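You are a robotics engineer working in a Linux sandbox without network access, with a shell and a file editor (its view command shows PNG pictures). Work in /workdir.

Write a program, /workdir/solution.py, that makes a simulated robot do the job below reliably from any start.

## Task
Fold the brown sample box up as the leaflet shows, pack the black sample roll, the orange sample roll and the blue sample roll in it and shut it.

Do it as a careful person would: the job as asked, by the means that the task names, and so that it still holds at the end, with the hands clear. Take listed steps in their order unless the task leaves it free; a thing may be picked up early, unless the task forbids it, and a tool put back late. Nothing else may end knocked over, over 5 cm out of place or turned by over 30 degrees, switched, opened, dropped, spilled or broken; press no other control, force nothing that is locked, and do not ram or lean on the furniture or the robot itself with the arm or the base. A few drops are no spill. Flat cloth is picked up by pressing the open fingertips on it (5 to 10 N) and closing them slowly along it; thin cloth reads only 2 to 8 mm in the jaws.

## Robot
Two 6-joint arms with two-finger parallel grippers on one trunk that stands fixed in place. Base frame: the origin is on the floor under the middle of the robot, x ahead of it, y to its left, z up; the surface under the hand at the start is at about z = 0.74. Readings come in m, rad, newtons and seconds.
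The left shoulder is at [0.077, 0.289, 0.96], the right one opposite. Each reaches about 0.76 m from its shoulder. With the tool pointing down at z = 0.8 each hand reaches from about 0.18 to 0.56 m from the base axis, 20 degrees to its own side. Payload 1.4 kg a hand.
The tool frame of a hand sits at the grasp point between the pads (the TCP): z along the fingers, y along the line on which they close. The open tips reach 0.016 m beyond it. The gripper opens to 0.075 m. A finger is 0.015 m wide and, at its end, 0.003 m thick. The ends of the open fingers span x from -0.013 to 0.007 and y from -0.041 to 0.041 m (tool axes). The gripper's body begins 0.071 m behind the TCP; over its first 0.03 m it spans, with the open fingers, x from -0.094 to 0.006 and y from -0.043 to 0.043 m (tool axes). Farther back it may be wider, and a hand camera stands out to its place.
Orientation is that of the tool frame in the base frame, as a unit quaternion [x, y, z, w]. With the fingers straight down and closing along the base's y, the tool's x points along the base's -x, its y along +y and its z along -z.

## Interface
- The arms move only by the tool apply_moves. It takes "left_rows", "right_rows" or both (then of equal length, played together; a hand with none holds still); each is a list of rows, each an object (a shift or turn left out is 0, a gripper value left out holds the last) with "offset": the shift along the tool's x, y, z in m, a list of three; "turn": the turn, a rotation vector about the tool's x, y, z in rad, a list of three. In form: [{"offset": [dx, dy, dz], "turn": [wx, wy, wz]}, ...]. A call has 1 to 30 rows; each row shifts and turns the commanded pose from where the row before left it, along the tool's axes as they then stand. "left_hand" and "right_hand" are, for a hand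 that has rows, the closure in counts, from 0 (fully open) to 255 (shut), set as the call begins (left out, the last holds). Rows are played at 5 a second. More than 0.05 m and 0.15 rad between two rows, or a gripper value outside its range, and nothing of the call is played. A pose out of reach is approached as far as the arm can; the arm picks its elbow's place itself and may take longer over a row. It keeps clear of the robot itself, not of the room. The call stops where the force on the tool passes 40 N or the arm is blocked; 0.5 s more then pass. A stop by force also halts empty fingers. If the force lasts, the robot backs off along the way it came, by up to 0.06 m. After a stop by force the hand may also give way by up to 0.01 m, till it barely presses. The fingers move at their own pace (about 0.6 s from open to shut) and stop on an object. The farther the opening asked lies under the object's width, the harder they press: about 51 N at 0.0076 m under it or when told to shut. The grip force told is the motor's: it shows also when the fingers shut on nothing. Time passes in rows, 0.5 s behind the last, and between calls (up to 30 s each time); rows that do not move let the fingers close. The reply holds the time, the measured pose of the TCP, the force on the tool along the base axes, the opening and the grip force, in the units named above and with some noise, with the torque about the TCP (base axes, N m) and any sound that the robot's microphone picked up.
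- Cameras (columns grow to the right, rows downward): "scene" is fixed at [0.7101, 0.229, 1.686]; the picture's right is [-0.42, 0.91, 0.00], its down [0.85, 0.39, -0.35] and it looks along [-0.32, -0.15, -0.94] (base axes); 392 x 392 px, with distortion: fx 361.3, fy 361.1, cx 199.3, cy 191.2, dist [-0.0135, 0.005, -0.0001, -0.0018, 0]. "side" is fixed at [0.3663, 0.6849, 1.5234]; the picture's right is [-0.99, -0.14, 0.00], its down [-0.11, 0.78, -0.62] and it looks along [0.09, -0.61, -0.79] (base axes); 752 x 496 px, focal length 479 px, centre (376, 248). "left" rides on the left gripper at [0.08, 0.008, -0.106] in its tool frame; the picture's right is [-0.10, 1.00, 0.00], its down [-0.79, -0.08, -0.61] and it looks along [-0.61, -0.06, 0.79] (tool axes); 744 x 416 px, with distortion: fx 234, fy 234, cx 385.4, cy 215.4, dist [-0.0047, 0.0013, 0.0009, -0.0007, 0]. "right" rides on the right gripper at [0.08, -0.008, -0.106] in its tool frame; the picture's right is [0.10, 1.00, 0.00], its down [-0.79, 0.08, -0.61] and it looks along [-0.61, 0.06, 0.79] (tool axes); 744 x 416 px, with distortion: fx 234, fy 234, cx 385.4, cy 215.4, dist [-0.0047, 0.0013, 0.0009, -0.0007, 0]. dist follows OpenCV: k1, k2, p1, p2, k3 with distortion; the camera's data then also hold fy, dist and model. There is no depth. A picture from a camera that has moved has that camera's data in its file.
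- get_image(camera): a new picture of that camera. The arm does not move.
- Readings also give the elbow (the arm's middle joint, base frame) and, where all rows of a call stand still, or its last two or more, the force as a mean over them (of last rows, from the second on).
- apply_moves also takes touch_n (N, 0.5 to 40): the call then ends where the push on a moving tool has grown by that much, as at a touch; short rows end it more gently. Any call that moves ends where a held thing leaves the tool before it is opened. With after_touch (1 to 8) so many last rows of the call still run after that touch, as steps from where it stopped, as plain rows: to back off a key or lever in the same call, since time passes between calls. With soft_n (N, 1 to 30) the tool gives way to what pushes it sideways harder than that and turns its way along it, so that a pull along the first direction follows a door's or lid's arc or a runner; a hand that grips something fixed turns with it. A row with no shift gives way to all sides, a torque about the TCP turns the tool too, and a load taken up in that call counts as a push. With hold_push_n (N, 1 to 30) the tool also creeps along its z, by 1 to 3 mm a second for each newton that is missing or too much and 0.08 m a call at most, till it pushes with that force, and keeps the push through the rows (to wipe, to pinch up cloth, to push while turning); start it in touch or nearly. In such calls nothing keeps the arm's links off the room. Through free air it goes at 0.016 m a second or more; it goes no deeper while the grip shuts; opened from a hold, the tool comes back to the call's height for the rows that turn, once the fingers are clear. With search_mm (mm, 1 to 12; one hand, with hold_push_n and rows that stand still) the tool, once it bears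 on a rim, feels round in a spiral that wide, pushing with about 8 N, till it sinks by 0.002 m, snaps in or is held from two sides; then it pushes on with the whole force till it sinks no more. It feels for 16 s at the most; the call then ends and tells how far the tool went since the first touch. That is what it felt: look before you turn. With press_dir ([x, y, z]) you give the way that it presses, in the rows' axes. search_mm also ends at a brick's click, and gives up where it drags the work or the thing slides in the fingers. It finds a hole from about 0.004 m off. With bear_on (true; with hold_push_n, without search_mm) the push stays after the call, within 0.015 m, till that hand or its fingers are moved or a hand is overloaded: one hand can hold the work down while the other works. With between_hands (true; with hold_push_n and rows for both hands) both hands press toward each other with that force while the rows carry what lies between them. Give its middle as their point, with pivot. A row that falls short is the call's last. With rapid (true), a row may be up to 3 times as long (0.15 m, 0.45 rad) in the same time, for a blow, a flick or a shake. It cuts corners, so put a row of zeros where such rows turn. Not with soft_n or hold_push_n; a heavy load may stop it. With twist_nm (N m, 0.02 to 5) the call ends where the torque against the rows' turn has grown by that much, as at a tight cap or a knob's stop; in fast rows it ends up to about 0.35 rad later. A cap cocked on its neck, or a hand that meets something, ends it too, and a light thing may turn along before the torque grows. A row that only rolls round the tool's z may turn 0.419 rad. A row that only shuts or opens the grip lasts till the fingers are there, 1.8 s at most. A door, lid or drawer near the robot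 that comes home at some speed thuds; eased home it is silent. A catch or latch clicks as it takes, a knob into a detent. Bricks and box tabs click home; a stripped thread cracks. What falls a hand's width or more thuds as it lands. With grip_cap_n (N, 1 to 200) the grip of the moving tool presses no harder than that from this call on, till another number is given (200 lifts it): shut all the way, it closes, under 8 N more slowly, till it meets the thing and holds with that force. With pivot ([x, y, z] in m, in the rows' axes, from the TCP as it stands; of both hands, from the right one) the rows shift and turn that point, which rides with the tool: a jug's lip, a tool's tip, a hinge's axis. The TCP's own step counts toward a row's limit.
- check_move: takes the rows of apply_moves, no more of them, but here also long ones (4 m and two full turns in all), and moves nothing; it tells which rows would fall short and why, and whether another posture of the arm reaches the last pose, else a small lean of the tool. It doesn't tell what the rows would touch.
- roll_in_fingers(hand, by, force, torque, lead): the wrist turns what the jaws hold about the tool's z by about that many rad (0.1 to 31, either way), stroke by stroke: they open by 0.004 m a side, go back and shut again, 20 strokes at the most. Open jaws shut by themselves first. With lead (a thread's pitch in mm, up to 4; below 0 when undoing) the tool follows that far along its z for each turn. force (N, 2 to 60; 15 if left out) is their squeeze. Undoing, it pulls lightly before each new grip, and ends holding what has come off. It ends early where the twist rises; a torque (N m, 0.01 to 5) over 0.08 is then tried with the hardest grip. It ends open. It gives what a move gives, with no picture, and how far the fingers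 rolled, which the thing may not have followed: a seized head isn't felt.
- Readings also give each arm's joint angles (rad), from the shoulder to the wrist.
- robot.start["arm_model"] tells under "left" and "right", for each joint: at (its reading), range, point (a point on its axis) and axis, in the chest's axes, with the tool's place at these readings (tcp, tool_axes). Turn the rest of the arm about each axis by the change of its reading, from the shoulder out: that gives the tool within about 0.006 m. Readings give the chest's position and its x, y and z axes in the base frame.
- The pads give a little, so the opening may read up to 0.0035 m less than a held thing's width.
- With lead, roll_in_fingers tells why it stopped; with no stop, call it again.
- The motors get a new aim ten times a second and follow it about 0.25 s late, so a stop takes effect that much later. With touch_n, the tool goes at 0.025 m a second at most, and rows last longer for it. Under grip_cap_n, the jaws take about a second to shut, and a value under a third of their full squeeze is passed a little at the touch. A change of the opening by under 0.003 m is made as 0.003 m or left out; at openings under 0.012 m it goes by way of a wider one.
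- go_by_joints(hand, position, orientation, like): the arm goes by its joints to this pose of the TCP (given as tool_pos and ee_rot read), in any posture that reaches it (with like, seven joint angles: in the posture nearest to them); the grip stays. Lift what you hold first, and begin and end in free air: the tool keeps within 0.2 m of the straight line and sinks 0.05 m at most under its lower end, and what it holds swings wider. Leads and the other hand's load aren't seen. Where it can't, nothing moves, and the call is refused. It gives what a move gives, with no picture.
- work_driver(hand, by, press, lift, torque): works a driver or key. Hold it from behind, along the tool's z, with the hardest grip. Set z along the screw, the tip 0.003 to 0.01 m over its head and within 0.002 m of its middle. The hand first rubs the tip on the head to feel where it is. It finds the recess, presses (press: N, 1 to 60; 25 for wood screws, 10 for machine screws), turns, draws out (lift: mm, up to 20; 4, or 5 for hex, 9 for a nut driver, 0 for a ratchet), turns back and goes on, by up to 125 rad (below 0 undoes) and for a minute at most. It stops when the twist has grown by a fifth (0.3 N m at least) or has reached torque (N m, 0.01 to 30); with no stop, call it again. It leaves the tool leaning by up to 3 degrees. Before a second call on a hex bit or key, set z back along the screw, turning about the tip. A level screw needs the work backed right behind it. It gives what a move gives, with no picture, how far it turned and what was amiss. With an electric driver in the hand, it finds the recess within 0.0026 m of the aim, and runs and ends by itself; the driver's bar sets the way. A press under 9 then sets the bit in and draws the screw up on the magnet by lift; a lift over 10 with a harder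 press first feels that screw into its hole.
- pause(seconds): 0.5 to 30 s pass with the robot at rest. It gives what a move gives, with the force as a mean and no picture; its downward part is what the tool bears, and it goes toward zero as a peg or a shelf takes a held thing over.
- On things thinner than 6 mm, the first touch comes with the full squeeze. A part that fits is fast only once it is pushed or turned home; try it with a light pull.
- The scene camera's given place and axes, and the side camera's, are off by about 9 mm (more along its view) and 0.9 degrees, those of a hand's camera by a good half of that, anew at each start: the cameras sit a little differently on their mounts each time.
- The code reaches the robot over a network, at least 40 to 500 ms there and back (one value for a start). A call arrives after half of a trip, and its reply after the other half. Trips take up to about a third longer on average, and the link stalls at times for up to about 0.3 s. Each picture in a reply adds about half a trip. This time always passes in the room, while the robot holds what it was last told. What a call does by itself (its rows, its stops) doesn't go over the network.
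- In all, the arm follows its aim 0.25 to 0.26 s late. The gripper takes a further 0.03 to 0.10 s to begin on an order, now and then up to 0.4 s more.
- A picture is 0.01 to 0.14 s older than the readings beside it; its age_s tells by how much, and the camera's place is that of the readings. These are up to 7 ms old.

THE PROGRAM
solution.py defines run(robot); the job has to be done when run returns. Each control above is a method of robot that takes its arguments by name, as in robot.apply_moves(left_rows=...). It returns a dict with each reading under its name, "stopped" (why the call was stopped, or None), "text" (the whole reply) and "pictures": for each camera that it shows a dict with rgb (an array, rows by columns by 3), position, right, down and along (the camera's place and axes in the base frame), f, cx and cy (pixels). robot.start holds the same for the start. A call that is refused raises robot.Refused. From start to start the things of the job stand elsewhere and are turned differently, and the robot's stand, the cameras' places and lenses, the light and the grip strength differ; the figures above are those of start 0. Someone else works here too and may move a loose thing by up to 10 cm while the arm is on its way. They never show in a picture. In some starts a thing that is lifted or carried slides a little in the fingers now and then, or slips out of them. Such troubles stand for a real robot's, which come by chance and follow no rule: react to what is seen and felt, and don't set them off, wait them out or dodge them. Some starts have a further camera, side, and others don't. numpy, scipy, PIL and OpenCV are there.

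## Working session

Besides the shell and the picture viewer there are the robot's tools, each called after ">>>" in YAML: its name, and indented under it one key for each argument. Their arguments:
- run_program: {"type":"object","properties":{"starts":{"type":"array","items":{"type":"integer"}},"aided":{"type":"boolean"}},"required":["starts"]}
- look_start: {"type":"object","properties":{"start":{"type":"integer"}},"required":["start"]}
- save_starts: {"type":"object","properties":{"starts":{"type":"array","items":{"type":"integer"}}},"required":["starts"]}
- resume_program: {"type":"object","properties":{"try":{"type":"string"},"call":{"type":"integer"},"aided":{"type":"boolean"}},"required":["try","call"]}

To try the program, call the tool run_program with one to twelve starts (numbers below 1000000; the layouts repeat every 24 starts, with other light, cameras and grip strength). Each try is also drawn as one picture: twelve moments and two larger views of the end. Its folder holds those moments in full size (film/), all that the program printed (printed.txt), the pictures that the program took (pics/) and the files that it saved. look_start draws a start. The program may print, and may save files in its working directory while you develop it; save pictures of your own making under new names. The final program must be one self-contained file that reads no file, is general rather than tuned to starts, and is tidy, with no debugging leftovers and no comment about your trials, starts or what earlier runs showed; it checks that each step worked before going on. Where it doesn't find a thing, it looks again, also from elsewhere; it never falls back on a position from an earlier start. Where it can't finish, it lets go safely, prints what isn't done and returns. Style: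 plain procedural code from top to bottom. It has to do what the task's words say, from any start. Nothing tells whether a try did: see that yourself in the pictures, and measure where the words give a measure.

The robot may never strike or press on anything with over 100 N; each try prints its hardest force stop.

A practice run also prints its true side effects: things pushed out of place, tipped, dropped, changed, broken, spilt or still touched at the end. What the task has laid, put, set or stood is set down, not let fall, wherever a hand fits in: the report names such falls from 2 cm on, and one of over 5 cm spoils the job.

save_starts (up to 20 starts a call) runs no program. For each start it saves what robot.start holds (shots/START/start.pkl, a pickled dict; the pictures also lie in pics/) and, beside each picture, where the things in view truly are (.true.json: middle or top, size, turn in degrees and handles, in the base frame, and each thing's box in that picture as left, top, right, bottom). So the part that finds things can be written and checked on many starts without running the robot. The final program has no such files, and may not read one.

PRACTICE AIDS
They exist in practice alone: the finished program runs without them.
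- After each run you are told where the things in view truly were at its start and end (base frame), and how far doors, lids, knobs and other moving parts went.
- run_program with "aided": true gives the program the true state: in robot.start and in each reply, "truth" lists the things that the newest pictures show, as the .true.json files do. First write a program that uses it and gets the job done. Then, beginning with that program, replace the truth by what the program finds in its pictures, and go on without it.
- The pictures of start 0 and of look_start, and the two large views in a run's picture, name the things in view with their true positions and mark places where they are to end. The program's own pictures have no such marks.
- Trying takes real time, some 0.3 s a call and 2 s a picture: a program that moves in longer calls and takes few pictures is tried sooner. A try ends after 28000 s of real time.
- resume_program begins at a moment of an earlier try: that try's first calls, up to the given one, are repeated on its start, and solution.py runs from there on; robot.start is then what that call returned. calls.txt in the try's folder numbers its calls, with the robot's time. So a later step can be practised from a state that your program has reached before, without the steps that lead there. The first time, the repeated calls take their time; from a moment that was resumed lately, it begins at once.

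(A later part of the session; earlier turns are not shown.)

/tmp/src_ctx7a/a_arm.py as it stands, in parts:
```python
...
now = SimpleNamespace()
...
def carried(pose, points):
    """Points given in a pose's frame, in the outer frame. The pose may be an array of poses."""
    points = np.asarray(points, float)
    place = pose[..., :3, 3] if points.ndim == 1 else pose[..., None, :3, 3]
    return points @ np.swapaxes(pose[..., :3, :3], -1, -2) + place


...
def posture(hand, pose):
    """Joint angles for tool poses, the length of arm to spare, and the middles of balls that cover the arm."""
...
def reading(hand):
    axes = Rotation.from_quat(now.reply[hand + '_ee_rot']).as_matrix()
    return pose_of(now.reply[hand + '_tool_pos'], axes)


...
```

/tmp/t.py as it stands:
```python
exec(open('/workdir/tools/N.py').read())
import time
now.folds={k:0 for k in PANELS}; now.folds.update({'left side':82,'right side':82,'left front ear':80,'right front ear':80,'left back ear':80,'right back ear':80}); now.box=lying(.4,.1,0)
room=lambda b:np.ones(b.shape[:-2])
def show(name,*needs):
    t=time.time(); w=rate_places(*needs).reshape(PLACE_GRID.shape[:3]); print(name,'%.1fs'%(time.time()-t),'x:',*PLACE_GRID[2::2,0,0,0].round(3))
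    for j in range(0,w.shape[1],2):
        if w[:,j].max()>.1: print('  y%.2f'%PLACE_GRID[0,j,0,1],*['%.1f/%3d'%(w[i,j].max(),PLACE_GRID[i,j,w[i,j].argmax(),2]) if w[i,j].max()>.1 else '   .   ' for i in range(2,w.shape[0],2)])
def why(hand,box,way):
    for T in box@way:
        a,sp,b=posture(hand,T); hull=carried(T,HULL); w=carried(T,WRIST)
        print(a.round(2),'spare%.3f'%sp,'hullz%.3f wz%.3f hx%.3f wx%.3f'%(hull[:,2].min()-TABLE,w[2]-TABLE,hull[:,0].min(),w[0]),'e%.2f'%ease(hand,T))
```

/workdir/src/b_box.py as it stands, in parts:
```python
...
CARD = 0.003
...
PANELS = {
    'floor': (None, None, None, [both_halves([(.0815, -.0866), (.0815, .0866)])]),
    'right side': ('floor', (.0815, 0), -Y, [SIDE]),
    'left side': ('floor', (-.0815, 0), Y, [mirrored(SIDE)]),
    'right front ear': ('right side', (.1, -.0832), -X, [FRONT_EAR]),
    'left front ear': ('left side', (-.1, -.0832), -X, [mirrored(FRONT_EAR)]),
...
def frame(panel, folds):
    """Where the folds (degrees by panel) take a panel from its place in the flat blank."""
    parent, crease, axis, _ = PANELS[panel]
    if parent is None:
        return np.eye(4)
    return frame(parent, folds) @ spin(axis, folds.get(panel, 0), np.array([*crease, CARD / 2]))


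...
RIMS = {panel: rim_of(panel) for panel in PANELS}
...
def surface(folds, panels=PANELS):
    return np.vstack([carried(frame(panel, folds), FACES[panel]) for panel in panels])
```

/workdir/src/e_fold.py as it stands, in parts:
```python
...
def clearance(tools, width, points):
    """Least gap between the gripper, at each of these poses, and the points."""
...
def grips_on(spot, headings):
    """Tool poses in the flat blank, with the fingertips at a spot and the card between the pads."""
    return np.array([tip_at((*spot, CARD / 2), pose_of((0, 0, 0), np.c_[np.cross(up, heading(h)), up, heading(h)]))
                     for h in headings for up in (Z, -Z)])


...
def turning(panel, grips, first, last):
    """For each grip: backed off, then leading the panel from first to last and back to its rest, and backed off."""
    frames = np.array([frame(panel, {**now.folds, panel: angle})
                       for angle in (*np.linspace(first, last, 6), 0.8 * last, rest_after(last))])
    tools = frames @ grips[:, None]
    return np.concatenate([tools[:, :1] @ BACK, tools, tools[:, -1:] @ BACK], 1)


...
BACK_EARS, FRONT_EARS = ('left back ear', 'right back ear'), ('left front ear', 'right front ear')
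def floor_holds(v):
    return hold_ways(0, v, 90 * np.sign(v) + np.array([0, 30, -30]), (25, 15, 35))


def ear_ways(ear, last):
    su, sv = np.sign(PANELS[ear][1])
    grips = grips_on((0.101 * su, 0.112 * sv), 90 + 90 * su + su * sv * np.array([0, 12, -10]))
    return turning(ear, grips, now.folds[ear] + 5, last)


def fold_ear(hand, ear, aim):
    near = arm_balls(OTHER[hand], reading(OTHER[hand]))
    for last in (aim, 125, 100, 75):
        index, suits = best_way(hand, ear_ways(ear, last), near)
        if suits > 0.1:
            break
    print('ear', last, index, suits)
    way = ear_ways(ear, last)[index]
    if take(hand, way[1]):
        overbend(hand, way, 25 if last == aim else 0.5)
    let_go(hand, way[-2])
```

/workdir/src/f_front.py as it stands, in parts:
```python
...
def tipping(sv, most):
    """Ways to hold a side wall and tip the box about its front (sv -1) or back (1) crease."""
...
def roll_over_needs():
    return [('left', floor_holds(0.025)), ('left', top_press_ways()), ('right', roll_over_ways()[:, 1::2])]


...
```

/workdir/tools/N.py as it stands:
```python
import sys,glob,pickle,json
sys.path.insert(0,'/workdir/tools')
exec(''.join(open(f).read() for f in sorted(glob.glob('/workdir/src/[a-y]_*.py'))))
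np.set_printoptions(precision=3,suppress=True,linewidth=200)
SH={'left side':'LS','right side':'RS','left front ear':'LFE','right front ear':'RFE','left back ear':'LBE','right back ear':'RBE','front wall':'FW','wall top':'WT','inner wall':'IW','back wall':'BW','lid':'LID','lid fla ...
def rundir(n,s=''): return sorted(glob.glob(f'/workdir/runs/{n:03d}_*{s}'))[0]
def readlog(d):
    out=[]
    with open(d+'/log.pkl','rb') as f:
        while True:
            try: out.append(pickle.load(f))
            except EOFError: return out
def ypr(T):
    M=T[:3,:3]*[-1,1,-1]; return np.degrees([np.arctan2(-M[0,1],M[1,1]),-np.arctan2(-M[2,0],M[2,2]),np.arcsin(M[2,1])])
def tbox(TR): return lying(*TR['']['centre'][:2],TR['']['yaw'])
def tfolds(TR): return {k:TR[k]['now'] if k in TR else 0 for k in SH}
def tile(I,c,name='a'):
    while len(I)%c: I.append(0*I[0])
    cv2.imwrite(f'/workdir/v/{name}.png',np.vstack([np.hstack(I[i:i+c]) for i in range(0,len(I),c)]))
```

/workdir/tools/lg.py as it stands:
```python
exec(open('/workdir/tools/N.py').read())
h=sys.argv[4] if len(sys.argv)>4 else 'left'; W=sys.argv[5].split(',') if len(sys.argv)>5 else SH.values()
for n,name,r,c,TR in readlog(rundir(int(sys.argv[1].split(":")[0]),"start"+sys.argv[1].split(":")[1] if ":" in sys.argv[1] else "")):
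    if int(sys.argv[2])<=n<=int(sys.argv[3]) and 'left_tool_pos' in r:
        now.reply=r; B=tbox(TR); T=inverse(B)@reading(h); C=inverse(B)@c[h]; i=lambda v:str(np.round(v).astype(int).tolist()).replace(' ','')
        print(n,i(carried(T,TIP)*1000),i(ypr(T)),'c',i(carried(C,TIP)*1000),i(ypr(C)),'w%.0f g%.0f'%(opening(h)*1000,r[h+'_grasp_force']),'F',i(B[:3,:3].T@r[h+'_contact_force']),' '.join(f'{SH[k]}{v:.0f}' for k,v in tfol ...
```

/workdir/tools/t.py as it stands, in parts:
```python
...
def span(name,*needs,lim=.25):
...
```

```bash
cd /workdir; python3 tools/lg.py 64:23 97 116 right LBE; python3 - <<'E'
exec(open('/workdir/tools/N.py').read())
for n,name,r,c,TR in readlog(rundir(64,'start23')):
    if 106<=n<=113 and 'left_tool_pos' in r:
        now.reply=r
        print(n,np.round(r['left_joint angles'],3),'cmd',posture('left',c['left'])[0].round(3),'read',posture('left',reading('left'))[0].round(3),r['t'],r['text'][-200:].replace('\n','|') if n==109 else '')
E
```

```text
97 [1,-65,22] [-1,0,26] c [-2,-63,16] [-1,0,25] w0 g46 F [-4,-3,3] LBE-13 e1.00 
98 [-5,-63,15] [-1,0,25] c [-5,-62,11] [-1,-1,25] w0 g46 F [1,0,1] LBE-13 e1.00 
99 [-4,-61,14] [-1,0,25] c [-3,-62,11] [-1,-1,25] w0 g46 F [5,3,-2] LBE-13 e1.00 
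100 [-5,-70,4] [-1,-1,24] c [-22,-108,-46] [-2,-3,15] w0 g46 F [-3,-3,15] LBE-13 e1.00 
101 [-5,-70,4] [-1,-1,24] c [-22,-108,-46] [-2,-3,15] w0 g46 F [-1,-1,13] LBE-13 e1.00 
102 [-5,-70,4] [-1,-1,24] c [-22,-108,-46] [-2,-3,15] w0 g46 F [-1,-1,13] LBE-13 e1.00 
104 [-5,-70,4] [-1,-1,24] c [-22,-108,-46] [-2,-3,15] w0 g47 F [-1,-1,12] LBE-13 e1.00 
105 [-5,-70,4] [-1,-1,24] c [-22,-108,-46] [-2,-3,15] w0 g46 F [-1,-2,13] LBE-13 e1.00 
107 [-5,-70,4] [-1,-1,24] c [-22,-108,-46] [-2,-3,15] w0 g46 F [-1,0,13] LBE-13 e1.00 
108 [-5,-70,4] [-1,-1,24] c [-22,-108,-46] [-2,-3,15] w0 g46 F [0,0,14] LBE-8 e1.00 
109 [-5,-70,5] [8,-1,24] c [-14,-109,-46] [7,-3,15] w0 g46 F [-1,-1,15] LBE12 e1.00 
110 [-5,-69,4] [8,-1,24] c [-14,-109,-46] [7,-3,15] w0 g46 F [0,0,12] LBE45 e1.00 
111 [-5,-69,4] [8,-1,24] c [-14,-109,-46] [7,-3,15] w0 g46 F [0,0,13] LBE77 e1.00 
112 [-5,-69,4] [8,-1,24] c [-14,-109,-46] [7,-3,15] w0 g46 F [0,0,12] LBE108 e1.00 
113 [-5,-69,4] [8,-1,24] c [-14,-109,-46] [7,-3,15] w0 g46 F [0,0,13] LBE140 e1.00 
114 [-5,-69,4] [8,-1,24] c [-14,-109,-46] [7,-3,15] w0 g46 F [0,-1,14] LBE140 e1.00 
115 [-5,-69,4] [8,-1,24] c [-14,-109,-46] [7,-3,15] w0 g46 F [0,0,12] LBE142 e1.00 
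116 [-6,-69,4] [7,-1,24] c [-15,-108,-46] [6,-3,15] w0 g46 F [-1,-1,14] LBE142 e1.00 
107 [-0.101  0.134  0.     2.611  0.309  1.602  1.621] cmd [-0.096  0.132  2.622  0.305  1.613  1.628] read [-0.101  0.133  2.611  0.312  1.603  1.623] 208.1 
108 [-0.101  0.136  0.     2.615  0.309  1.604  1.621] cmd [-0.096  0.132  2.622  0.305  1.613  1.628] read [-0.103  0.137  2.616  0.308  1.604  1.621] 209.7 
109 [-0.079  0.246  0.     2.435  0.319  1.604  1.127] cmd [-0.071  0.244  2.449  0.365  1.605  1.102] read [-0.079  0.246  2.435  0.32   1.603  1.126] 211.0 .2281, -0.1429, 1.1199]|left joints allow a turn about the tool's z of: [3.491, -0.873]|chest position: [-0.0001, 0.0001, 0.9601]|chest axes: [[1.0, 0.0, 0.0001], [0.0, 1.0, 0.0], [-0.0001, 0.0, 1.0]]
110 [0.023 0.332 0.    2.304 0.365 1.607 0.66 ] cmd [0.024 0.33  2.315 0.417 1.613 0.647] read [0.022 0.332 2.303 0.365 1.607 0.66 ] 212.3 
111 [0.141 0.384 0.    2.227 0.398 1.607 0.236] cmd [0.147 0.382 2.237 0.448 1.622 0.221] read [0.142 0.385 2.226 0.399 1.606 0.236] 213.7 
112 [ 0.274  0.391  0.     2.22   0.41   1.611 -0.187] cmd [ 0.28   0.393  2.232  0.45   1.632 -0.196] read [ 0.273  0.391  2.222  0.408  1.61  -0.186] 215.1 
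113 [ 0.396  0.361  0.     2.283  0.398  1.614 -0.618] cmd [ 0.405  0.361  2.301  0.42   1.64  -0.621] read [ 0.397  0.362  2.282  0.398  1.616 -0.618] 216.4 
```

View /workdir/runs/064_start23/film.png

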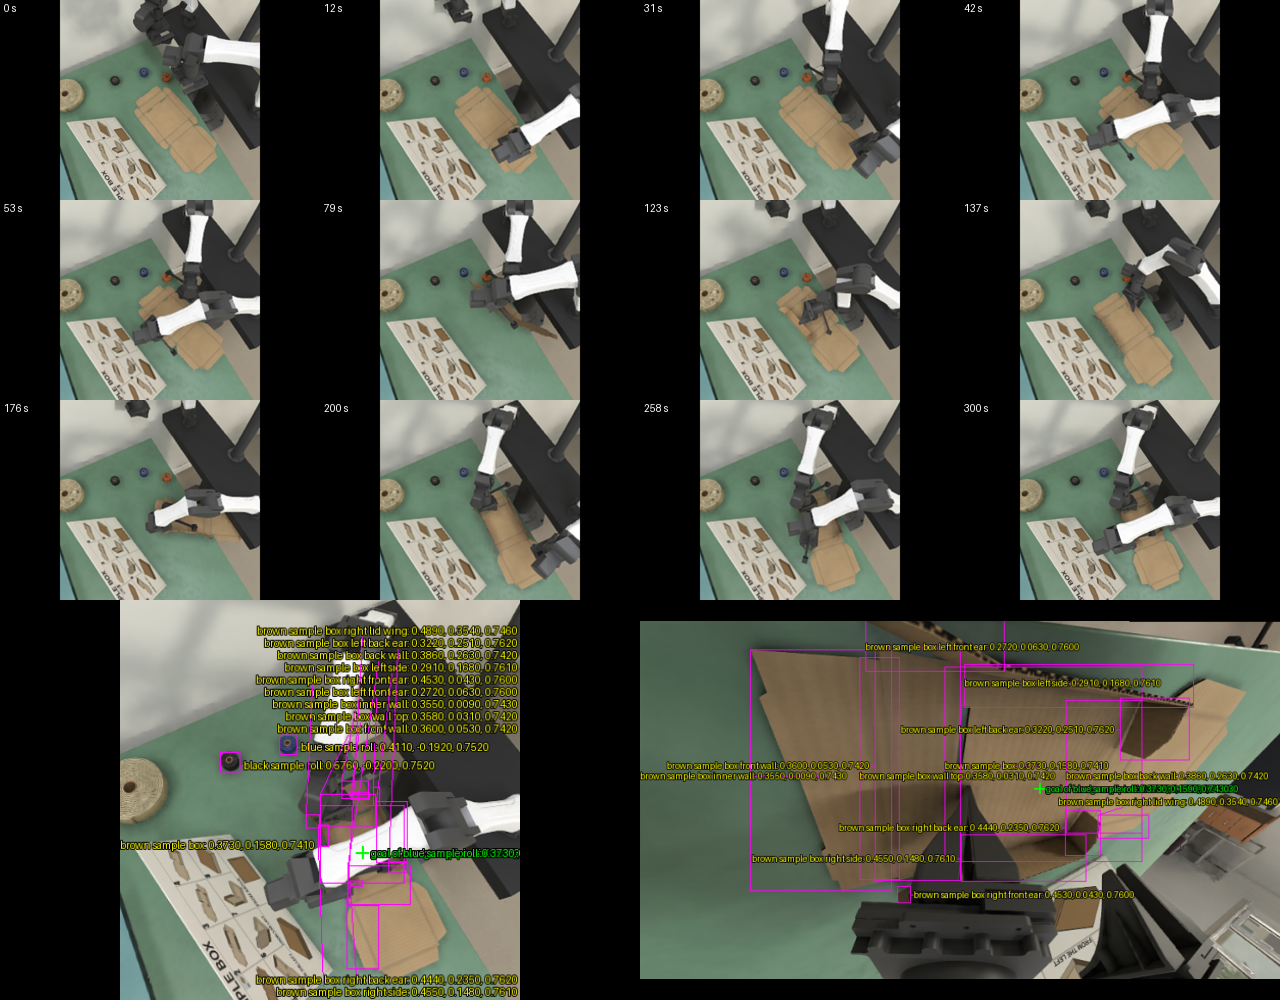

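```bash
cd /workdir; python3 tools/lg.py 46 262 323 right LS,RS,LFE,RFE,FW,WT,IW | awk 'NR%4==1' | cut -c1-170; for r in 49 51 52 53; do echo == $r; grep -E "FW" runs/0${r}_*/printed.txt | cut -c1-170 | head -24; done
```

```text
262 [62,-90,62] [71,31,-9] c [61,-90,68] [71,32,-9] w0 g45 F [0,0,-2] LS79 RS80 LFE79 RFE86 e1.00 
268 [-64,-557,192] [6,0,0] c [-67,-557,194] [6,0,0] w0 g46 F [1,0,0] LS79 RS80 LFE79 RFE86 e0.96 
274 [-64,-557,192] [6,0,0] c [-67,-557,194] [6,0,0] w0 g46 F [0,0,-1] LS79 RS80 LFE79 RFE86 e0.96 
279 [-65,-557,192] [6,0,0] c [-68,-557,194] [6,0,0] w0 g45 F [1,1,0] LS79 RS81 LFE79 RFE86 e0.96 
284 [-65,-557,192] [6,0,0] c [-68,-557,194] [6,0,0] w0 g45 F [1,0,1] LS79 RS81 LFE79 RFE86 e0.96 
289 [-65,-557,192] [6,0,0] c [-67,-557,194] [6,0,0] w0 g45 F [1,0,0] LS79 RS82 LFE79 RFE86 e0.96 
295 [-65,-557,192] [6,0,0] c [-67,-557,194] [6,0,0] w0 g46 F [1,1,0] LS79 RS82 LFE79 RFE86 e0.96 
300 [-65,-557,192] [6,0,0] c [-67,-557,194] [6,0,0] w0 g46 F [0,1,1] LS79 RS83 LFE79 RFE86 e0.96 
306 [-65,-557,192] [6,0,0] c [-67,-557,194] [6,0,0] w0 g45 F [2,0,0] LS79 RS83 LFE79 RFE86 e0.96 
311 [-77,-556,192] [5,0,0] c [-79,-556,194] [5,0,0] w0 g45 F [-1,0,-1] LS80 RS83 LFE79 RFE86 e0.96 
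315 [-68,-533,192] [6,0,0] c [-71,-533,194] [6,0,0] w0 g46 F [1,0,0] LS80 RS83 LFE79 RFE85 FW36 WT3 e0.96 
319 [-75,-486,192] [6,0,0] c [-77,-486,194] [6,0,0] w0 g45 F [0,0,0] LS81 RS83 LFE84 RFE85 FW68 e0.96 
== 49
328 hold_down LS79 RS83 LFE78 RFE85 FW38 box 0.405 0.165 -5 tip[-2,30,-1] w0.0 F[-3,0,24]
335   [30, 0, 0] [   0. -171.   23.] LS79 RS83 LFE78 RFE85 FW38 box 0.405 0.165 -5 tip[1,-173,24] w50.2 F[-2,-2,2]
336   [48, 3, 2] [   0. -156.   42.] LS79 RS83 LFE80 RFE85 FW56 WT3 box 0.405 0.165 -5 tip[2,-149,45] w49.9 F[0,0,-3]
337   [66, 6, 4] [   0. -135.   55.] LS79 RS82 LFE87 RFE87 FW79 WT4 IW3 box 0.405 0.165 -5 tip[2,-123,64] w49.9 F[-3,-5,-1]
338   [82, 8, 6] [   0. -114.   60.] LS79 RS82 LFE93 RFE95 FW91 WT10 IW8 box 0.405 0.165 -5 tip[2,-100,69] w49.9 F[-4,-6,1]
339   [93, 15, 11] [  0. -95.  58.] LS78 RS81 LFE114 RFE128 FW94 WT31 IW12 box 0.406 0.165 -5 tip[1,-79,63] w49.9 F[0,-4,2]
340   [93, 35, 12] [  0. -86.  53.] LS78 RS81 LFE114 RFE126 FW94 WT47 IW12 box 0.406 0.165 -5 tip[0,-73,55] w49.9 F[1,-3,2]
341   [93, 55, 12] [  0. -80.  45.] LS79 RS81 LFE109 RFE116 FW94 WT56 IW15 box 0.405 0.165 -5 tip[-1,-71,48] w50.2 F[-3,-6,5]
342   [93, 75, 12] [  0. -77.  35.] LS80 RS81 LFE108 RFE112 FW93 WT51 IW39 box 0.406 0.165 -5 tip[0,-72,39] w50.2 F[0,1,8]
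344   [92, 92, 14] [  0. -79.  27.] LS80 RS81 LFE106 RFE108 FW93 WT44 IW54 box 0.406 0.165 -5 tip[-1,-76,35] w50.5 F[-3,-2,12]
346   [90, 95, 32] [  0. -84.  21.] LS80 RS81 LFE103 RFE105 FW92 WT37 IW68 box 0.406 0.165 -5 tip[-1,-79,33] w50.8 F[-2,5,11]
348   [88, 95, 48] [  0. -90.  19.] LS86 RS86 LFE89 RFE89 FW89 WT52 IW112 box 0.406 0.165 -5 tip[-2,-99,12] w50.8 F[-2,5,3]
350   [88, 95, 60] [  0. -94.  17.] LS87 RS87 LFE90 RFE90 FW91 WT58 IW120 box 0.406 0.165 -5 tip[-2,-106,12] w50.5 F[-3,3,3]
352 pinch LS87 RS87 LFE90 RFE90 FW91 WT59 IW120 box 0.405 0.160 -5 tip[-1,-85,13] w8.1 F[-1,-1,3]
356 MARK fw LS83 RS83 LFE82 RFE86 FW53 WT32 IW68 box 0.405 0.160 -5
359 end LS83 RS83 LFE82 RFE86 FW53 WT32 IW68 box 0.405 0.160 -5
== 51
328 hold_down LS79 RS83 LFE78 RFE85 FW38 box 0.406 0.165 -5 tip[-2,30,-1] w0.0 F[-2,0,24]
334   (30, 0, 0) [ -35. -173.   24.] LS79 RS83 LFE78 RFE85 FW38 box 0.406 0.165 -5 tip[-33,-172,26] w50.2 F[0,-2,1]
335   (55, 3, 2) [ -35. -150.   49.] LS79 RS83 LFE80 RFE85 FW57 WT3 box 0.406 0.165 -5 tip[-33,-148,49] w49.9 F[-1,-1,-2]
336   (78, 6, 4) [ -35. -121.   62.] LS79 RS82 LFE87 RFE88 FW81 WT4 IW3 box 0.406 0.165 -5 tip[-34,-118,65] w49.9 F[-4,-5,-1]
337   (92, 12, 9) [-35. -98.  61.] LS79 RS82 LFE105 RFE114 FW93 WT13 IW10 box 0.406 0.165 -5 tip[-35,-94,64] w49.9 F[-1,-6,1]
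338   (93, 35, 12) [-35. -84.  54.] LS78 RS81 LFE114 RFE128 FW94 WT40 IW12 box 0.406 0.165 -5 tip[-35,-80,54] w49.9 F[-1,-5,3]
339   (93, 55, 15) [-35. -78.  44.] LS79 RS81 LFE112 RFE122 FW94 WT59 IW13 box 0.406 0.165 -5 tip[-37,-77,44] w50.2 F[-2,-5,7]
340   (92, 55, 40) [-35. -77.  35.] LS80 RS81 LFE113 RFE119 FW94 WT60 IW21 box 0.406 0.165 -5 tip[-38,-76,41] w50.2 F[-1,-2,10]
341   (92, 50, 65) [-35. -80.  28.] LS81 RS81 LFE113 RFE116 FW93 WT59 IW28 box 0.406 0.165 -5 tip[-37,-80,39] w50.5 F[-4,-3,14]
342   (90, 50, 90) [-35. -88.  21.] LS82 RS82 LFE113 RFE116 FW93 WT58 IW31 box 0.406 0.165 -5 tip[-37,-81,39] w50.5 F[-4,-2,15]
343   (90, 55, 110) [-35. -98.  17.] LS82 RS82 LFE109 RFE113 FW90 WT60 IW33 box 0.406 0.165 -5 tip[-36,-83,41] w50.5 F[-3,1,12]
344 pinch LS84 RS85 LFE104 RFE111 FW92 WT63 IW34 box 0.406 0.165 -5 tip[-33,-69,42] w23.8 F[1,4,11]
344 MARK pinch LS84 RS85 LFE104 RFE111 FW92 WT63 IW34 box 0.406 0.165 -5
351   push 5 LS84 RS86 LFE103 RFE110 FW91 WT64 IW37 box 0.406 0.165 -5 tip[25,-11,79] w0.0 F[-2,0,0]
352   push 12 LS85 RS86 LFE103 RFE110 FW91 WT64 IW37 box 0.406 0.165 -5 tip[25,-11,79] w0.0 F[-1,0,-1]
353   push 20 LS85 RS86 LFE103 RFE110 FW91 WT64 IW38 box 0.406 0.165 -5 tip[25,-11,79] w0.0 F[-1,0,-1]
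354   push 28 LS85 RS87 LFE102 RFE110 FW91 WT64 IW38 box 0.406 0.165 -5 tip[25,-11,79] w0.0 F[-2,0,-1]
355   push 35 LS85 RS87 LFE102 RFE110 FW91 WT64 IW38 box 0.406 0.165 -5 tip[25,-11,79] w0.0 F[-1,-1,1]
363 MARK fw LS85 RS85 LFE94 RFE94 FW90 WT58 IW28 box 0.407 0.169 -6
== 52
332 held LS89 RS83 LFE83 RFE85 FW37 box 0.406 0.165 -5 tip[-84,44,14] w2.0 F[0,3,10]
339   (30, 0, 0) [   0. -171.   23.] [0. 0.] LS89 RS83 LFE83 RFE85 FW37 box 0.406 0.165 -5 tip[2,-172,24] w50.2 F[-1,-3,2]
340   (55, 3, 2) [   0. -149.   48.] [0. 0.] LS89 RS83 LFE87 RFE85 FW59 WT3 box 0.406 0.165 -5 tilt1 tip[3,-146,46] w49.9 F[1,-1,-2]
341   (78, 6, 4) [   0. -121.   60.] [0. 0.] LS92 RS82 LFE89 RFE88 FW82 WT4 IW3 box 0.406 0.165 -5 tilt3 tip[0,-119,61] w49.9 F[-1,-3,-1]
342   (90, 12, 9) [   0. -101.   60.] [0. 0.] LS90 RS82 LFE100 RFE96 FW91 WT11 IW7 box 0.406 0.165 -5 tilt1 tip[1,-103,60] w49.9 F[-2,-7,1]
343   (90, 35, 12) [  0. -89.  54.] [0. 0.] LS89 RS82 LFE109 RFE101 FW92 WT38 IW11 box 0.406 0.165 -5 tip[2,-92,52] w49.9 F[-5,-10,5]
344   (90, 58, 12) [  0. -82.  45.] [-0.  0.] LS89 RS83 LFE109 RFE103 FW92 WT68 IW11 box 0.406 0.165 -5 tip[1,-88,42] w49.9 F[0,-5,7]
345   (90, 80, 12) [  0. -79.  35.] [-0.  0.] LS89 RS84 LFE109 RFE103 FW92 WT69 IW14 box 0.406 0.165 -5 tip[1,-88,41] w50.2 F[-2,-7,12]
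346   (90, 90, 25) [  0. -82.  25.] [0. 0.] LS89 RS84 LFE105 RFE102 FW92 WT70 IW21 box 0.406 0.165 -5 tip[0,-89,39] w50.2 F[-3,-4,16]
347   (90, 90, 45) [  0. -87.  20.] [0. 0.] LS89 RS85 LFE101 RFE102 FW91 WT72 IW21 box 0.406 0.165 -5 tip[2,-92,40] w50.5 F[-1,2,16]
348   (90, 90, 65) [  0. -94.  17.] [0. 0.] LS89 RS90 LFE89 RFE89 FW88 WT94 IW64 box 0.405 0.164 -5 tip[1,-100,25] w50.5 F[-2,4,5]
349 pinch LS88 RS88 LFE90 RFE90 FW91 WT69 IW111 box 0.404 0.157 -6 tip[0,-88,25] w8.4 F[-2,-5,5]
349 MARK pinch LS88 RS88 LFE90 RFE90 FW91 WT69 IW111 box 0.404 0.157 -6
356 let_go LS83 RS83 LFE82 RFE86 FW52 WT48 IW60 box 0.404 0.157 -6 tip[-87,74,69] w40.0 F[0,-1,-1]
358 MARK fw LS83 RS83 LFE82 RFE86 FW52 WT48 IW60 box 0.404 0.157 -6
== 53
328 hold_down LS79 RS83 LFE78 RFE85 FW38 box 0.406 0.165 -5 tip[-2,30,-1] w0.0 F[-3,0,21]
335   (30, 0, 0) [ -30. -174.   25.] LS79 RS83 LFE78 RFE85 FW38 box 0.406 0.165 -5 tip[-29,-175,26] w50.2 F[1,0,2]
336   (55, 3, 2) [ -30. -151.   50.] LS79 RS83 LFE80 RFE85 FW58 WT3 box 0.406 0.165 -5 tip[-30,-149,49] w49.9 F[0,-2,-2]
337   (78, 6, 4) [ -30. -121.   63.] LS79 RS82 LFE87 RFE88 FW81 WT4 IW4 box 0.406 0.165 -5 tip[-31,-119,65] w49.9 F[-1,-3,-1]
338   (92, 12, 9) [-30. -98.  64.] LS79 RS82 LFE107 RFE118 FW93 WT14 IW10 box 0.406 0.165 -5 tip[-31,-94,65] w49.9 F[0,-5,3]
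339   (93, 35, 12) [-30. -85.  58.] LS78 RS81 LFE117 RFE130 FW95 WT41 IW12 box 0.406 0.165 -5 tip[-32,-80,56] w49.9 F[-3,-10,3]
340   (93, 55, 13) [-30. -78.  50.] LS78 RS81 LFE113 RFE124 FW94 WT57 IW13 box 0.406 0.165 -5 tip[-33,-78,49] w50.2 F[0,-2,7]
341   (88, 65, 25) [-30. -79.  43.] LS81 RS81 LFE115 RFE115 FW93 WT64 IW15 box 0.406 0.165 -5 tip[-33,-81,45] w50.2 F[-2,-1,10]
342   back 4 LS81 RS81 LFE114 RFE114 FW93 WT58 IW31 box 0.406 0.165 -5 tip[-35,-82,40] w50.5 F[0,5,15]
343   back 6 LS82 RS82 LFE114 RFE114 FW93 WT58 IW33 box 0.406 0.165 -5 tip[-35,-83,39] w50.5 F[0,5,14]
344   back 8 LS82 RS82 LFE114 RFE114 FW93 WT58 IW33 box 0.406 0.165 -5 tip[-35,-85,38] w50.8 F[1,10,14]
345   back 10 LS82 RS82 LFE99 RFE99 FW92 WT57 IW26 box 0.410 0.174 -6 tip[-27,-67,48] w50.2 F[2,2,3]
346   back 12 LS83 RS82 LFE78 RFE86 FW41 WT38 IW16 box 0.409 0.179 -7 tip[-72,-189,9] w50.5 F[0,5,12]
347 pinch LS83 RS82 LFE78 RFE86 FW41 WT38 IW16 box 0.409 0.179 -7 tip[-52,-147,3] w0.0 F[-2,-5,4]
349 aside LS82 RS82 LFE79 RFE86 FW48 WT38 IW16 box 0.409 0.182 -7 tip[-49,-133,6] w0.0 F[1,2,-2]
349 MARK pinch LS82 RS82 LFE79 RFE86 FW48 WT38 IW16 box 0.409 0.182 -7
356   push 5 LS82 RS82 LFE80 RFE86 FW50 WT38 IW16 box 0.413 0.193 -8 tip[82,-94,106] w0.0 F[7,-3,1]
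357   push 12 LS82 RS82 LFE80 RFE86 FW50 WT38 IW16 box 0.413 0.193 -8 tip[70,-95,83] w0.0 F[-9,4,-1]
358   push 20 LS82 RS82 LFE80 RFE86 FW50 WT38 IW16 box 0.412 0.194 -8 tip[60,-98,59] w0.0 F[-4,2,0]
359   push 28 LS82 RS82 LFE79 RFE86 FW49 WT38 IW16 box 0.406 0.196 -10 tip[49,-102,39] w0.0 F[-6,2,1]
360   push 35 LS82 RS82 LFE79 RFE86 FW42 WT43 IW16 box 0.400 0.199 -11 tip[41,-106,22] w0.0 F[6,-2,1]
368 MARK fw LS81 RS82 LFE79 RFE86 FW50 WT38 IW16 box 0.400 0.203 -12
```

```bash
cd /workdir; ls runs/064_start0/pics | grep png | tr '\n' ' '; cat tools/mont.py; python3 - <<'E'
import cv2,glob,numpy as np
fs=sorted(glob.glob('/workdir/runs/064_start0/pics/*_left.png'))
I=[cv2.imread(f) for f in fs[-8:]]
cv2.imwrite('/workdir/v/a.png',np.vstack([np.hstack(I[i:i+2]) for i in range(0,6,2)]))
print(fs[-8:])
E
```

```text
000_left.png 000_right.png 000_scene.png 000_side.png 005_left.png 008_right.png 013_left.png 016_left.png 022_left.png 026_left.png 028_left.png 035_left.png 041_right.png 050_left.png 054_left.png 081_left.png 098_left.png 104_left.png 107_left.png 111_left.png 128_left.png 133_right.png 141_left.png 145_left.png 150_left.png 153_left.png 156_left.png 173_left.png import cv2,glob,numpy as np,sys
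# mont.py run [idx...] : montage of the program's pictures
d=sorted(glob.glob(f'/workdir/runs/{int(sys.argv[1]):03d}_*'))[0]
f=[x for x in sorted(glob.glob(d+'/pics/*.png')) if '/000_' not in x]
sc=1.0;cols=2;idx=[]
for a in sys.argv[2:]:
    if a.startswith('s'): sc=float(a[1:])
    elif a.startswith('c'): cols=int(a[1:])
    elif ':' in a: idx+=list(range(len(f)))[slice(*[int(t) if t else None for t in a.split(':')])]
    else: idx.append(int(a))
if idx: f=[f[i] for i in idx]
I=[]
for x in f:
    im=cv2.imread(x)
    if 'left' in x[-9:] or 'right' in x[-10:]: im=im[::-1,::-1]
    o=np.zeros((416,744,3),np.uint8); h,w=min(416,im.shape[0]),min(744,im.shape[1]); o[:h,:w]=im[-h:,:w]
    o=cv2.resize(o,None,fx=sc,fy=sc,interpolation=cv2.INTER_AREA if sc<1 else cv2.INTER_CUBIC)
    cv2.putText(o,x.split('/')[-1][:-4],(3,14),0,0.5,(0,0,255),2); I.append(o)
while len(I)%cols: I.append(0*I[0])
cv2.imwrite('/workdir/v/a.png',np.vstack([np.hstack(I[i:i+cols]) for i in range(0,len(I),cols)]))
print(len(f))
['/workdir/runs/064_start0/pics/111_left.png', '/workdir/runs/064_start0/pics/128_left.png', '/workdir/runs/064_start0/pics/141_left.png', '/workdir/runs/064_start0/pics/145_left.png', '/workdir/runs/064_start0/pics/150_left.png', '/workdir/runs/064_start0/pics/153_left.png', '/workdir/runs/064_start0/pics/156_left.png', '/workdir/runs/064_start0/pics/173_left.png']
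```

View /workdir/v/a.png

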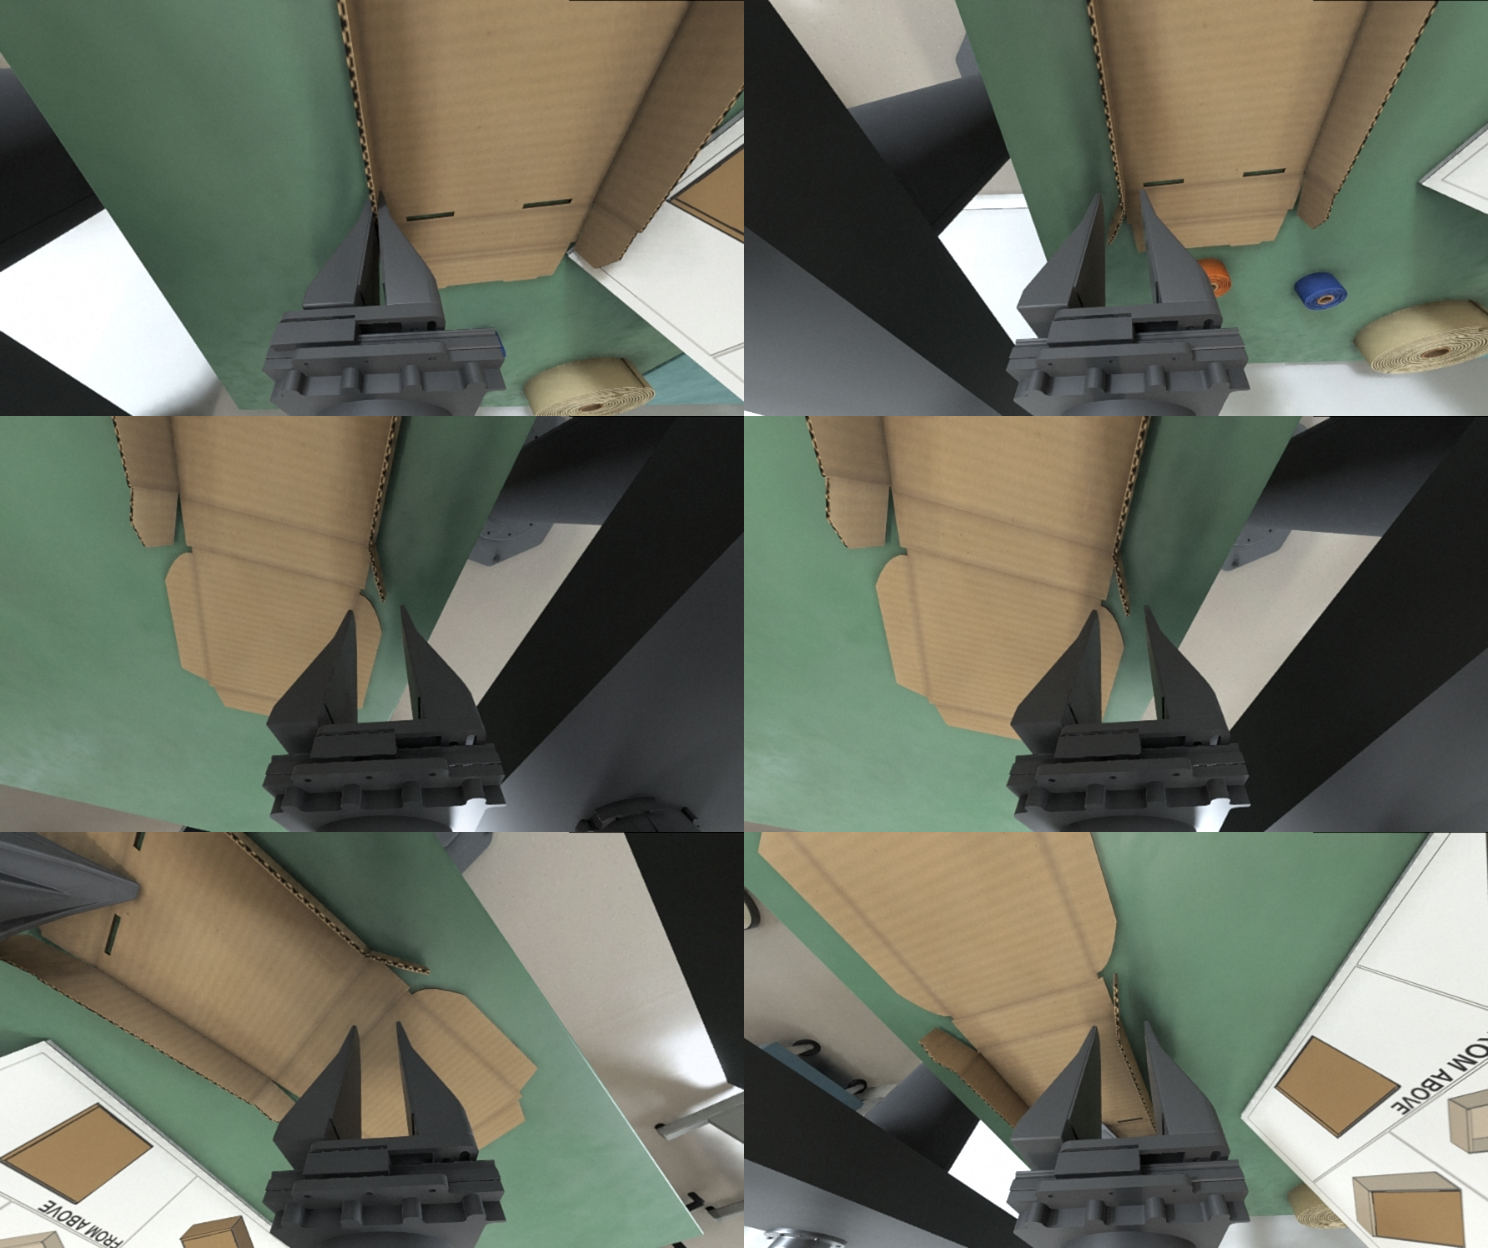

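```bash
cd /workdir; cat > /tmp/e1.py <<'E'
exec(open('/workdir/tools/t.py').read())
now.folds.update({'left side':88,'right side':88,**{e:-20 for e in BACK_EARS+FRONT_EARS}})
for ear in ('right back ear','right front ear'):
    su,sv=np.sign(PANELS[ear][1]); side=PANELS[ear][0]
    for u,v in ((.101,.112),(.103,.116),(.105,.118)):
        sl=np.array([0,12,-10,-20,-30])
        g=grips_on((u*su,v*sv),90+90*su+su*sv*sl)
        W=turning(ear,g,0,149)
        pts=surface(now.folds,[side,'floor','back wall','front wall'])
        pts=np.vstack([pts,carried(frame(side,now.folds),RIMS[side][0])])
        print(ear,u,v,'slants',sl,(clearance(W[:,6],.003,pts)*1000).round(1), (clearance(W[:,8],.025,pts)*1000).round(1))
E
python3 /tmp/e1.py
```

```text
right back ear 0.101 0.112 slants [  0  12 -10 -20 -30] [ 3.  -2.2  5.3  0.7  2.4 -2.9 -0.2 -3.4 -1.5 -3.7] [18.3  2.6 17.4  9.2 16.1 -1.5 12.3 -2.5  7.4 -3.5]
right back ear 0.103 0.116 slants [  0  12 -10 -20 -30] [ 5.6 -0.4  6.3  1.5  3.  -2.4  2.8 -3.3 -0.3 -3.7] [20.3  6.8 19.7 13.5 17.7  0.8 14.3 -2.4 11.7 -3.6]
right back ear 0.105 0.118 slants [  0  12 -10 -20 -30] [ 6.3  1.1  6.8  4.2  4.8 -2.1  3.  -3.1  2.  -3.7] [22.3  9.6 22.1 16.2 19.4  3.5 16.6 -1.9 14.5 -3.3]
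right front ear 0.101 0.112 slants [  0  12 -10 -20 -30] [-2.2  3.   0.7  5.3 -2.9  2.4 -3.4 -0.2 -3.7 -1.5] [ 2.6 18.3  9.2 17.4 -1.5 16.1 -2.5 12.3 -3.5  7.4]
right front ear 0.103 0.116 slants [  0  12 -10 -20 -30] [-0.4  5.6  1.5  6.3 -2.4  3.  -3.3  2.8 -3.7 -0.3] [ 6.8 20.3 13.5 19.7  0.8 17.4 -2.4 15.6 -3.6 11.7]
right front ear 0.105 0.118 slants [  0  12 -10 -20 -30] [ 1.1  6.3  4.2  6.8 -2.1  4.8 -3.1  3.  -3.7  2. ] [ 9.6 22.3 16.2 22.1  3.5 19.  -1.9 17.4 -3.3 14.5]
```

```bash
cd /workdir; python3 - <<'E'
p='src/e_fold.py'; s=open(p).read()
a=s.index("def ear_ways(ear, last):"); b=s.index("def fold_ear(")
s=s[:a]+'''def ear_ways(ear, first, last):
    su, sv = np.sign(PANELS[ear][1])
    grips = grips_on((0.104 * su, 0.116 * sv), 90 + 90 * su + su * sv * np.array([12, 0, 24, -10]))
    ways = turning(ear, grips, first, last)
    return ways[clearance(ways[:, 6], CARD, surface(now.folds, [PANELS[ear][0]])) > 0.002]


'''+s[b:]
open(p,'w').write(s)
E
cat > /tmp/e1.py <<'E'
exec(open('/workdir/tools/t.py').read())
now.folds.update({'left side':88,'right side':88,**{e:-20 for e in BACK_EARS+FRONT_EARS}})
def need(h,ears,a,b): return [(h,ear_ways(e,a,b)[:,[0,1,3,5,6]]) for e in ears]
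print([len(ear_ways(e,0,149)) for e in BACK_EARS+FRONT_EARS])
span('back single',*need('left',BACK_EARS,-3,149),('right',floor_holds(-.07)))
span('back two',*need('left',BACK_EARS,-3,100),*need('left',BACK_EARS,68,149),('right',floor_holds(-.07)))
span('front single',*need('right',FRONT_EARS,-3,142),('left',floor_holds(.07)))
span('front two',*need('right',FRONT_EARS,-3,100),*need('right',FRONT_EARS,68,142),('left',floor_holds(.07)))
for e in FRONT_EARS: span(e,*need('right',[e],-3,142),('left',floor_holds(.07)))
now.folds.update({e:85 for e in BACK_EARS+FRONT_EARS}); now.folds['front wall']=38
span('roll',*roll_over_needs())
span('tip',('left',tipping(-1,70)[:,[0,1,4,8]]))
E
python3 /tmp/e1.py
```

```text
[6, 6, 6, 6]
back single n=782   x: 0.34 0.365 0.39 0.415 0.44 0.465 0.49 0.515
  y-0.04 -25:-15 -15:-15    .       .       .       .       .       .    
  y0.01 -35:-5  -25:-5  -15:-10  -5:-5     .       .       .       .    
  y0.06 -40:-5  -35:0   -25:0   -15:0    -5:0      .       .       .    
  y0.11 -30:-5  -30:0   -30:5   -20:10   -5:10    5:10     .       .    
  y0.16 -25:-5  -20:0   -20:10  -20:15  -10:20    0:15   10:15     .    
  y0.21 -15:-5  -15:0   -15:10  -15:15  -10:20    0:25   15:20     .    
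  y0.26  -5:-5   -5:0    -5:10   -5:20   -5:20    5:10     .       .    
back two n=962   x: 0.34 0.365 0.39 0.415 0.44 0.465 0.49 0.515
  y-0.04 -25:-15 -15:-15    .       .       .       .       .       .    
  y0.01 -40:-10 -25:-5  -15:-5  -10:-5     .       .       .       .    
  y0.06 -40:-5  -40:0   -25:0   -15:0    -5:0      .       .       .    
  y0.11 -40:-5  -40:0   -35:5   -25:10   -5:10    5:10     .       .    
  y0.16 -35:-5  -35:0   -30:10  -30:15  -15:20    0:15   10:15     .    
  y0.21 -25:-5  -25:0   -25:10  -20:15  -20:20    0:25   15:20     .    
  y0.26 -15:-5  -15:0   -15:10  -10:20  -10:20    0:10     .       .    
front single n=186   x: 0.34 0.365 0.39 0.415 0.44 0.465 0.49 0.515
  y-0.04   5:50    0:40    0:25    0:10    0:5      .       .       .    
  y0.01  10:35   10:25   10:15     .       .       .       .       .    
  y0.06  20:25   15:15     .       .       .       .       .       .    
front two n=201   x: 0.34 0.365 0.39 0.415 0.44 0.465 0.49 0.515
  y-0.04   5:50    0:40    0:25    0:10    0:5   -40:-40    .       .    
  y0.01  10:35   10:25    5:15    5:5      .       .       .       .    
  y0.06  20:25   15:15     .       .       .       .       .       .    
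left front ear n=1101   x: 0.34 0.365 0.39 0.415 0.44 0.465 0.49 0.515
  y-0.04   5:55    0:55    0:55    0:55    0:55    0:55    0:55    5:45  
  y0.01  10:55   10:55   10:55   10:55    5:55   10:55   10:50   10:40  
  y0.06  20:55   15:55   15:55   15:55   15:55   15:50   20:40   20:25  
  y0.11  25:55   25:55   25:55   25:55   25:45   25:35     .       .    
  y0.16  35:55   30:55   35:50   35:35     .       .       .       .    
  y0.21  40:45     .       .       .       .       .       .       .    
right front ear n=707   x: 0.34 0.365 0.39 0.415 0.44 0.465 0.49 0.515
  y-0.04 -30:50  -30:40  -35:25  -35:10  -35:5   -40:-5  -40:-20    .    
  y0.01 -25:35  -25:25  -25:15  -30:5   -30:0   -30:-20    .       .    
  y0.06 -20:25  -20:15  -20:10  -25:-10 -25:-25    .       .       .    
  y0.11 -15:5   -15:-5     .       .       .       .       .       .    
roll n=1610   x: 0.34 0.365 0.39 0.415 0.44 0.465 0.49 0.515
  y-0.04  30:55   40:55    0:5   -10:5      .       .       .       .    
  y0.01  30:55   15:55    0:55  -10:15  -15:15  -25:10  -25:-20    .    
  y0.06  30:55   15:55    0:50  -10:45  -15:20  -25:20  -35:20  -40:-15 
  y0.11  30:55   15:55    0:50  -10:45  -15:40  -25:35  -35:25  -30:25  
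  y0.16  30:55   15:55    0:50  -10:45  -15:40  -25:35  -20:30  -10:25  
  y0.21  30:55   15:50    0:45  -10:40  -10:35    0:35     .       .    
  y0.26  30:50   15:45    5:40   15:30     .       .       .       .    
tip n=1196   x: 0.34 0.365 0.39 0.415 0.44 0.465 0.49 0.515
  y-0.04    .       .       .       .       .       .    -40:-40    .    
  y0.01    .       .       .       .       .    -40:-35 -40:-35 -40:-35 
  y0.06    .       .       .       .    -25:-25 -40:-25 -40:-25 -40:-30 
  y0.11 -40:-35 -40:-40 -10:-10 -15:-15 -25:-15 -40:-15 -40:-20 -40:-20 
  y0.16 -40:-25 -40:-25 -40:-30 -20:-5  -40:-5  -40:-10 -40:-10 -40:-15 
  y0.21 -40:-10 -40:-15 -40:10  -40:10  -40:5   -40:0   -40:0   -40:-5  
  y0.26 -40:5   -40:25  -40:20  -40:15  -40:15  -40:10  -40:5   -40:0   
```

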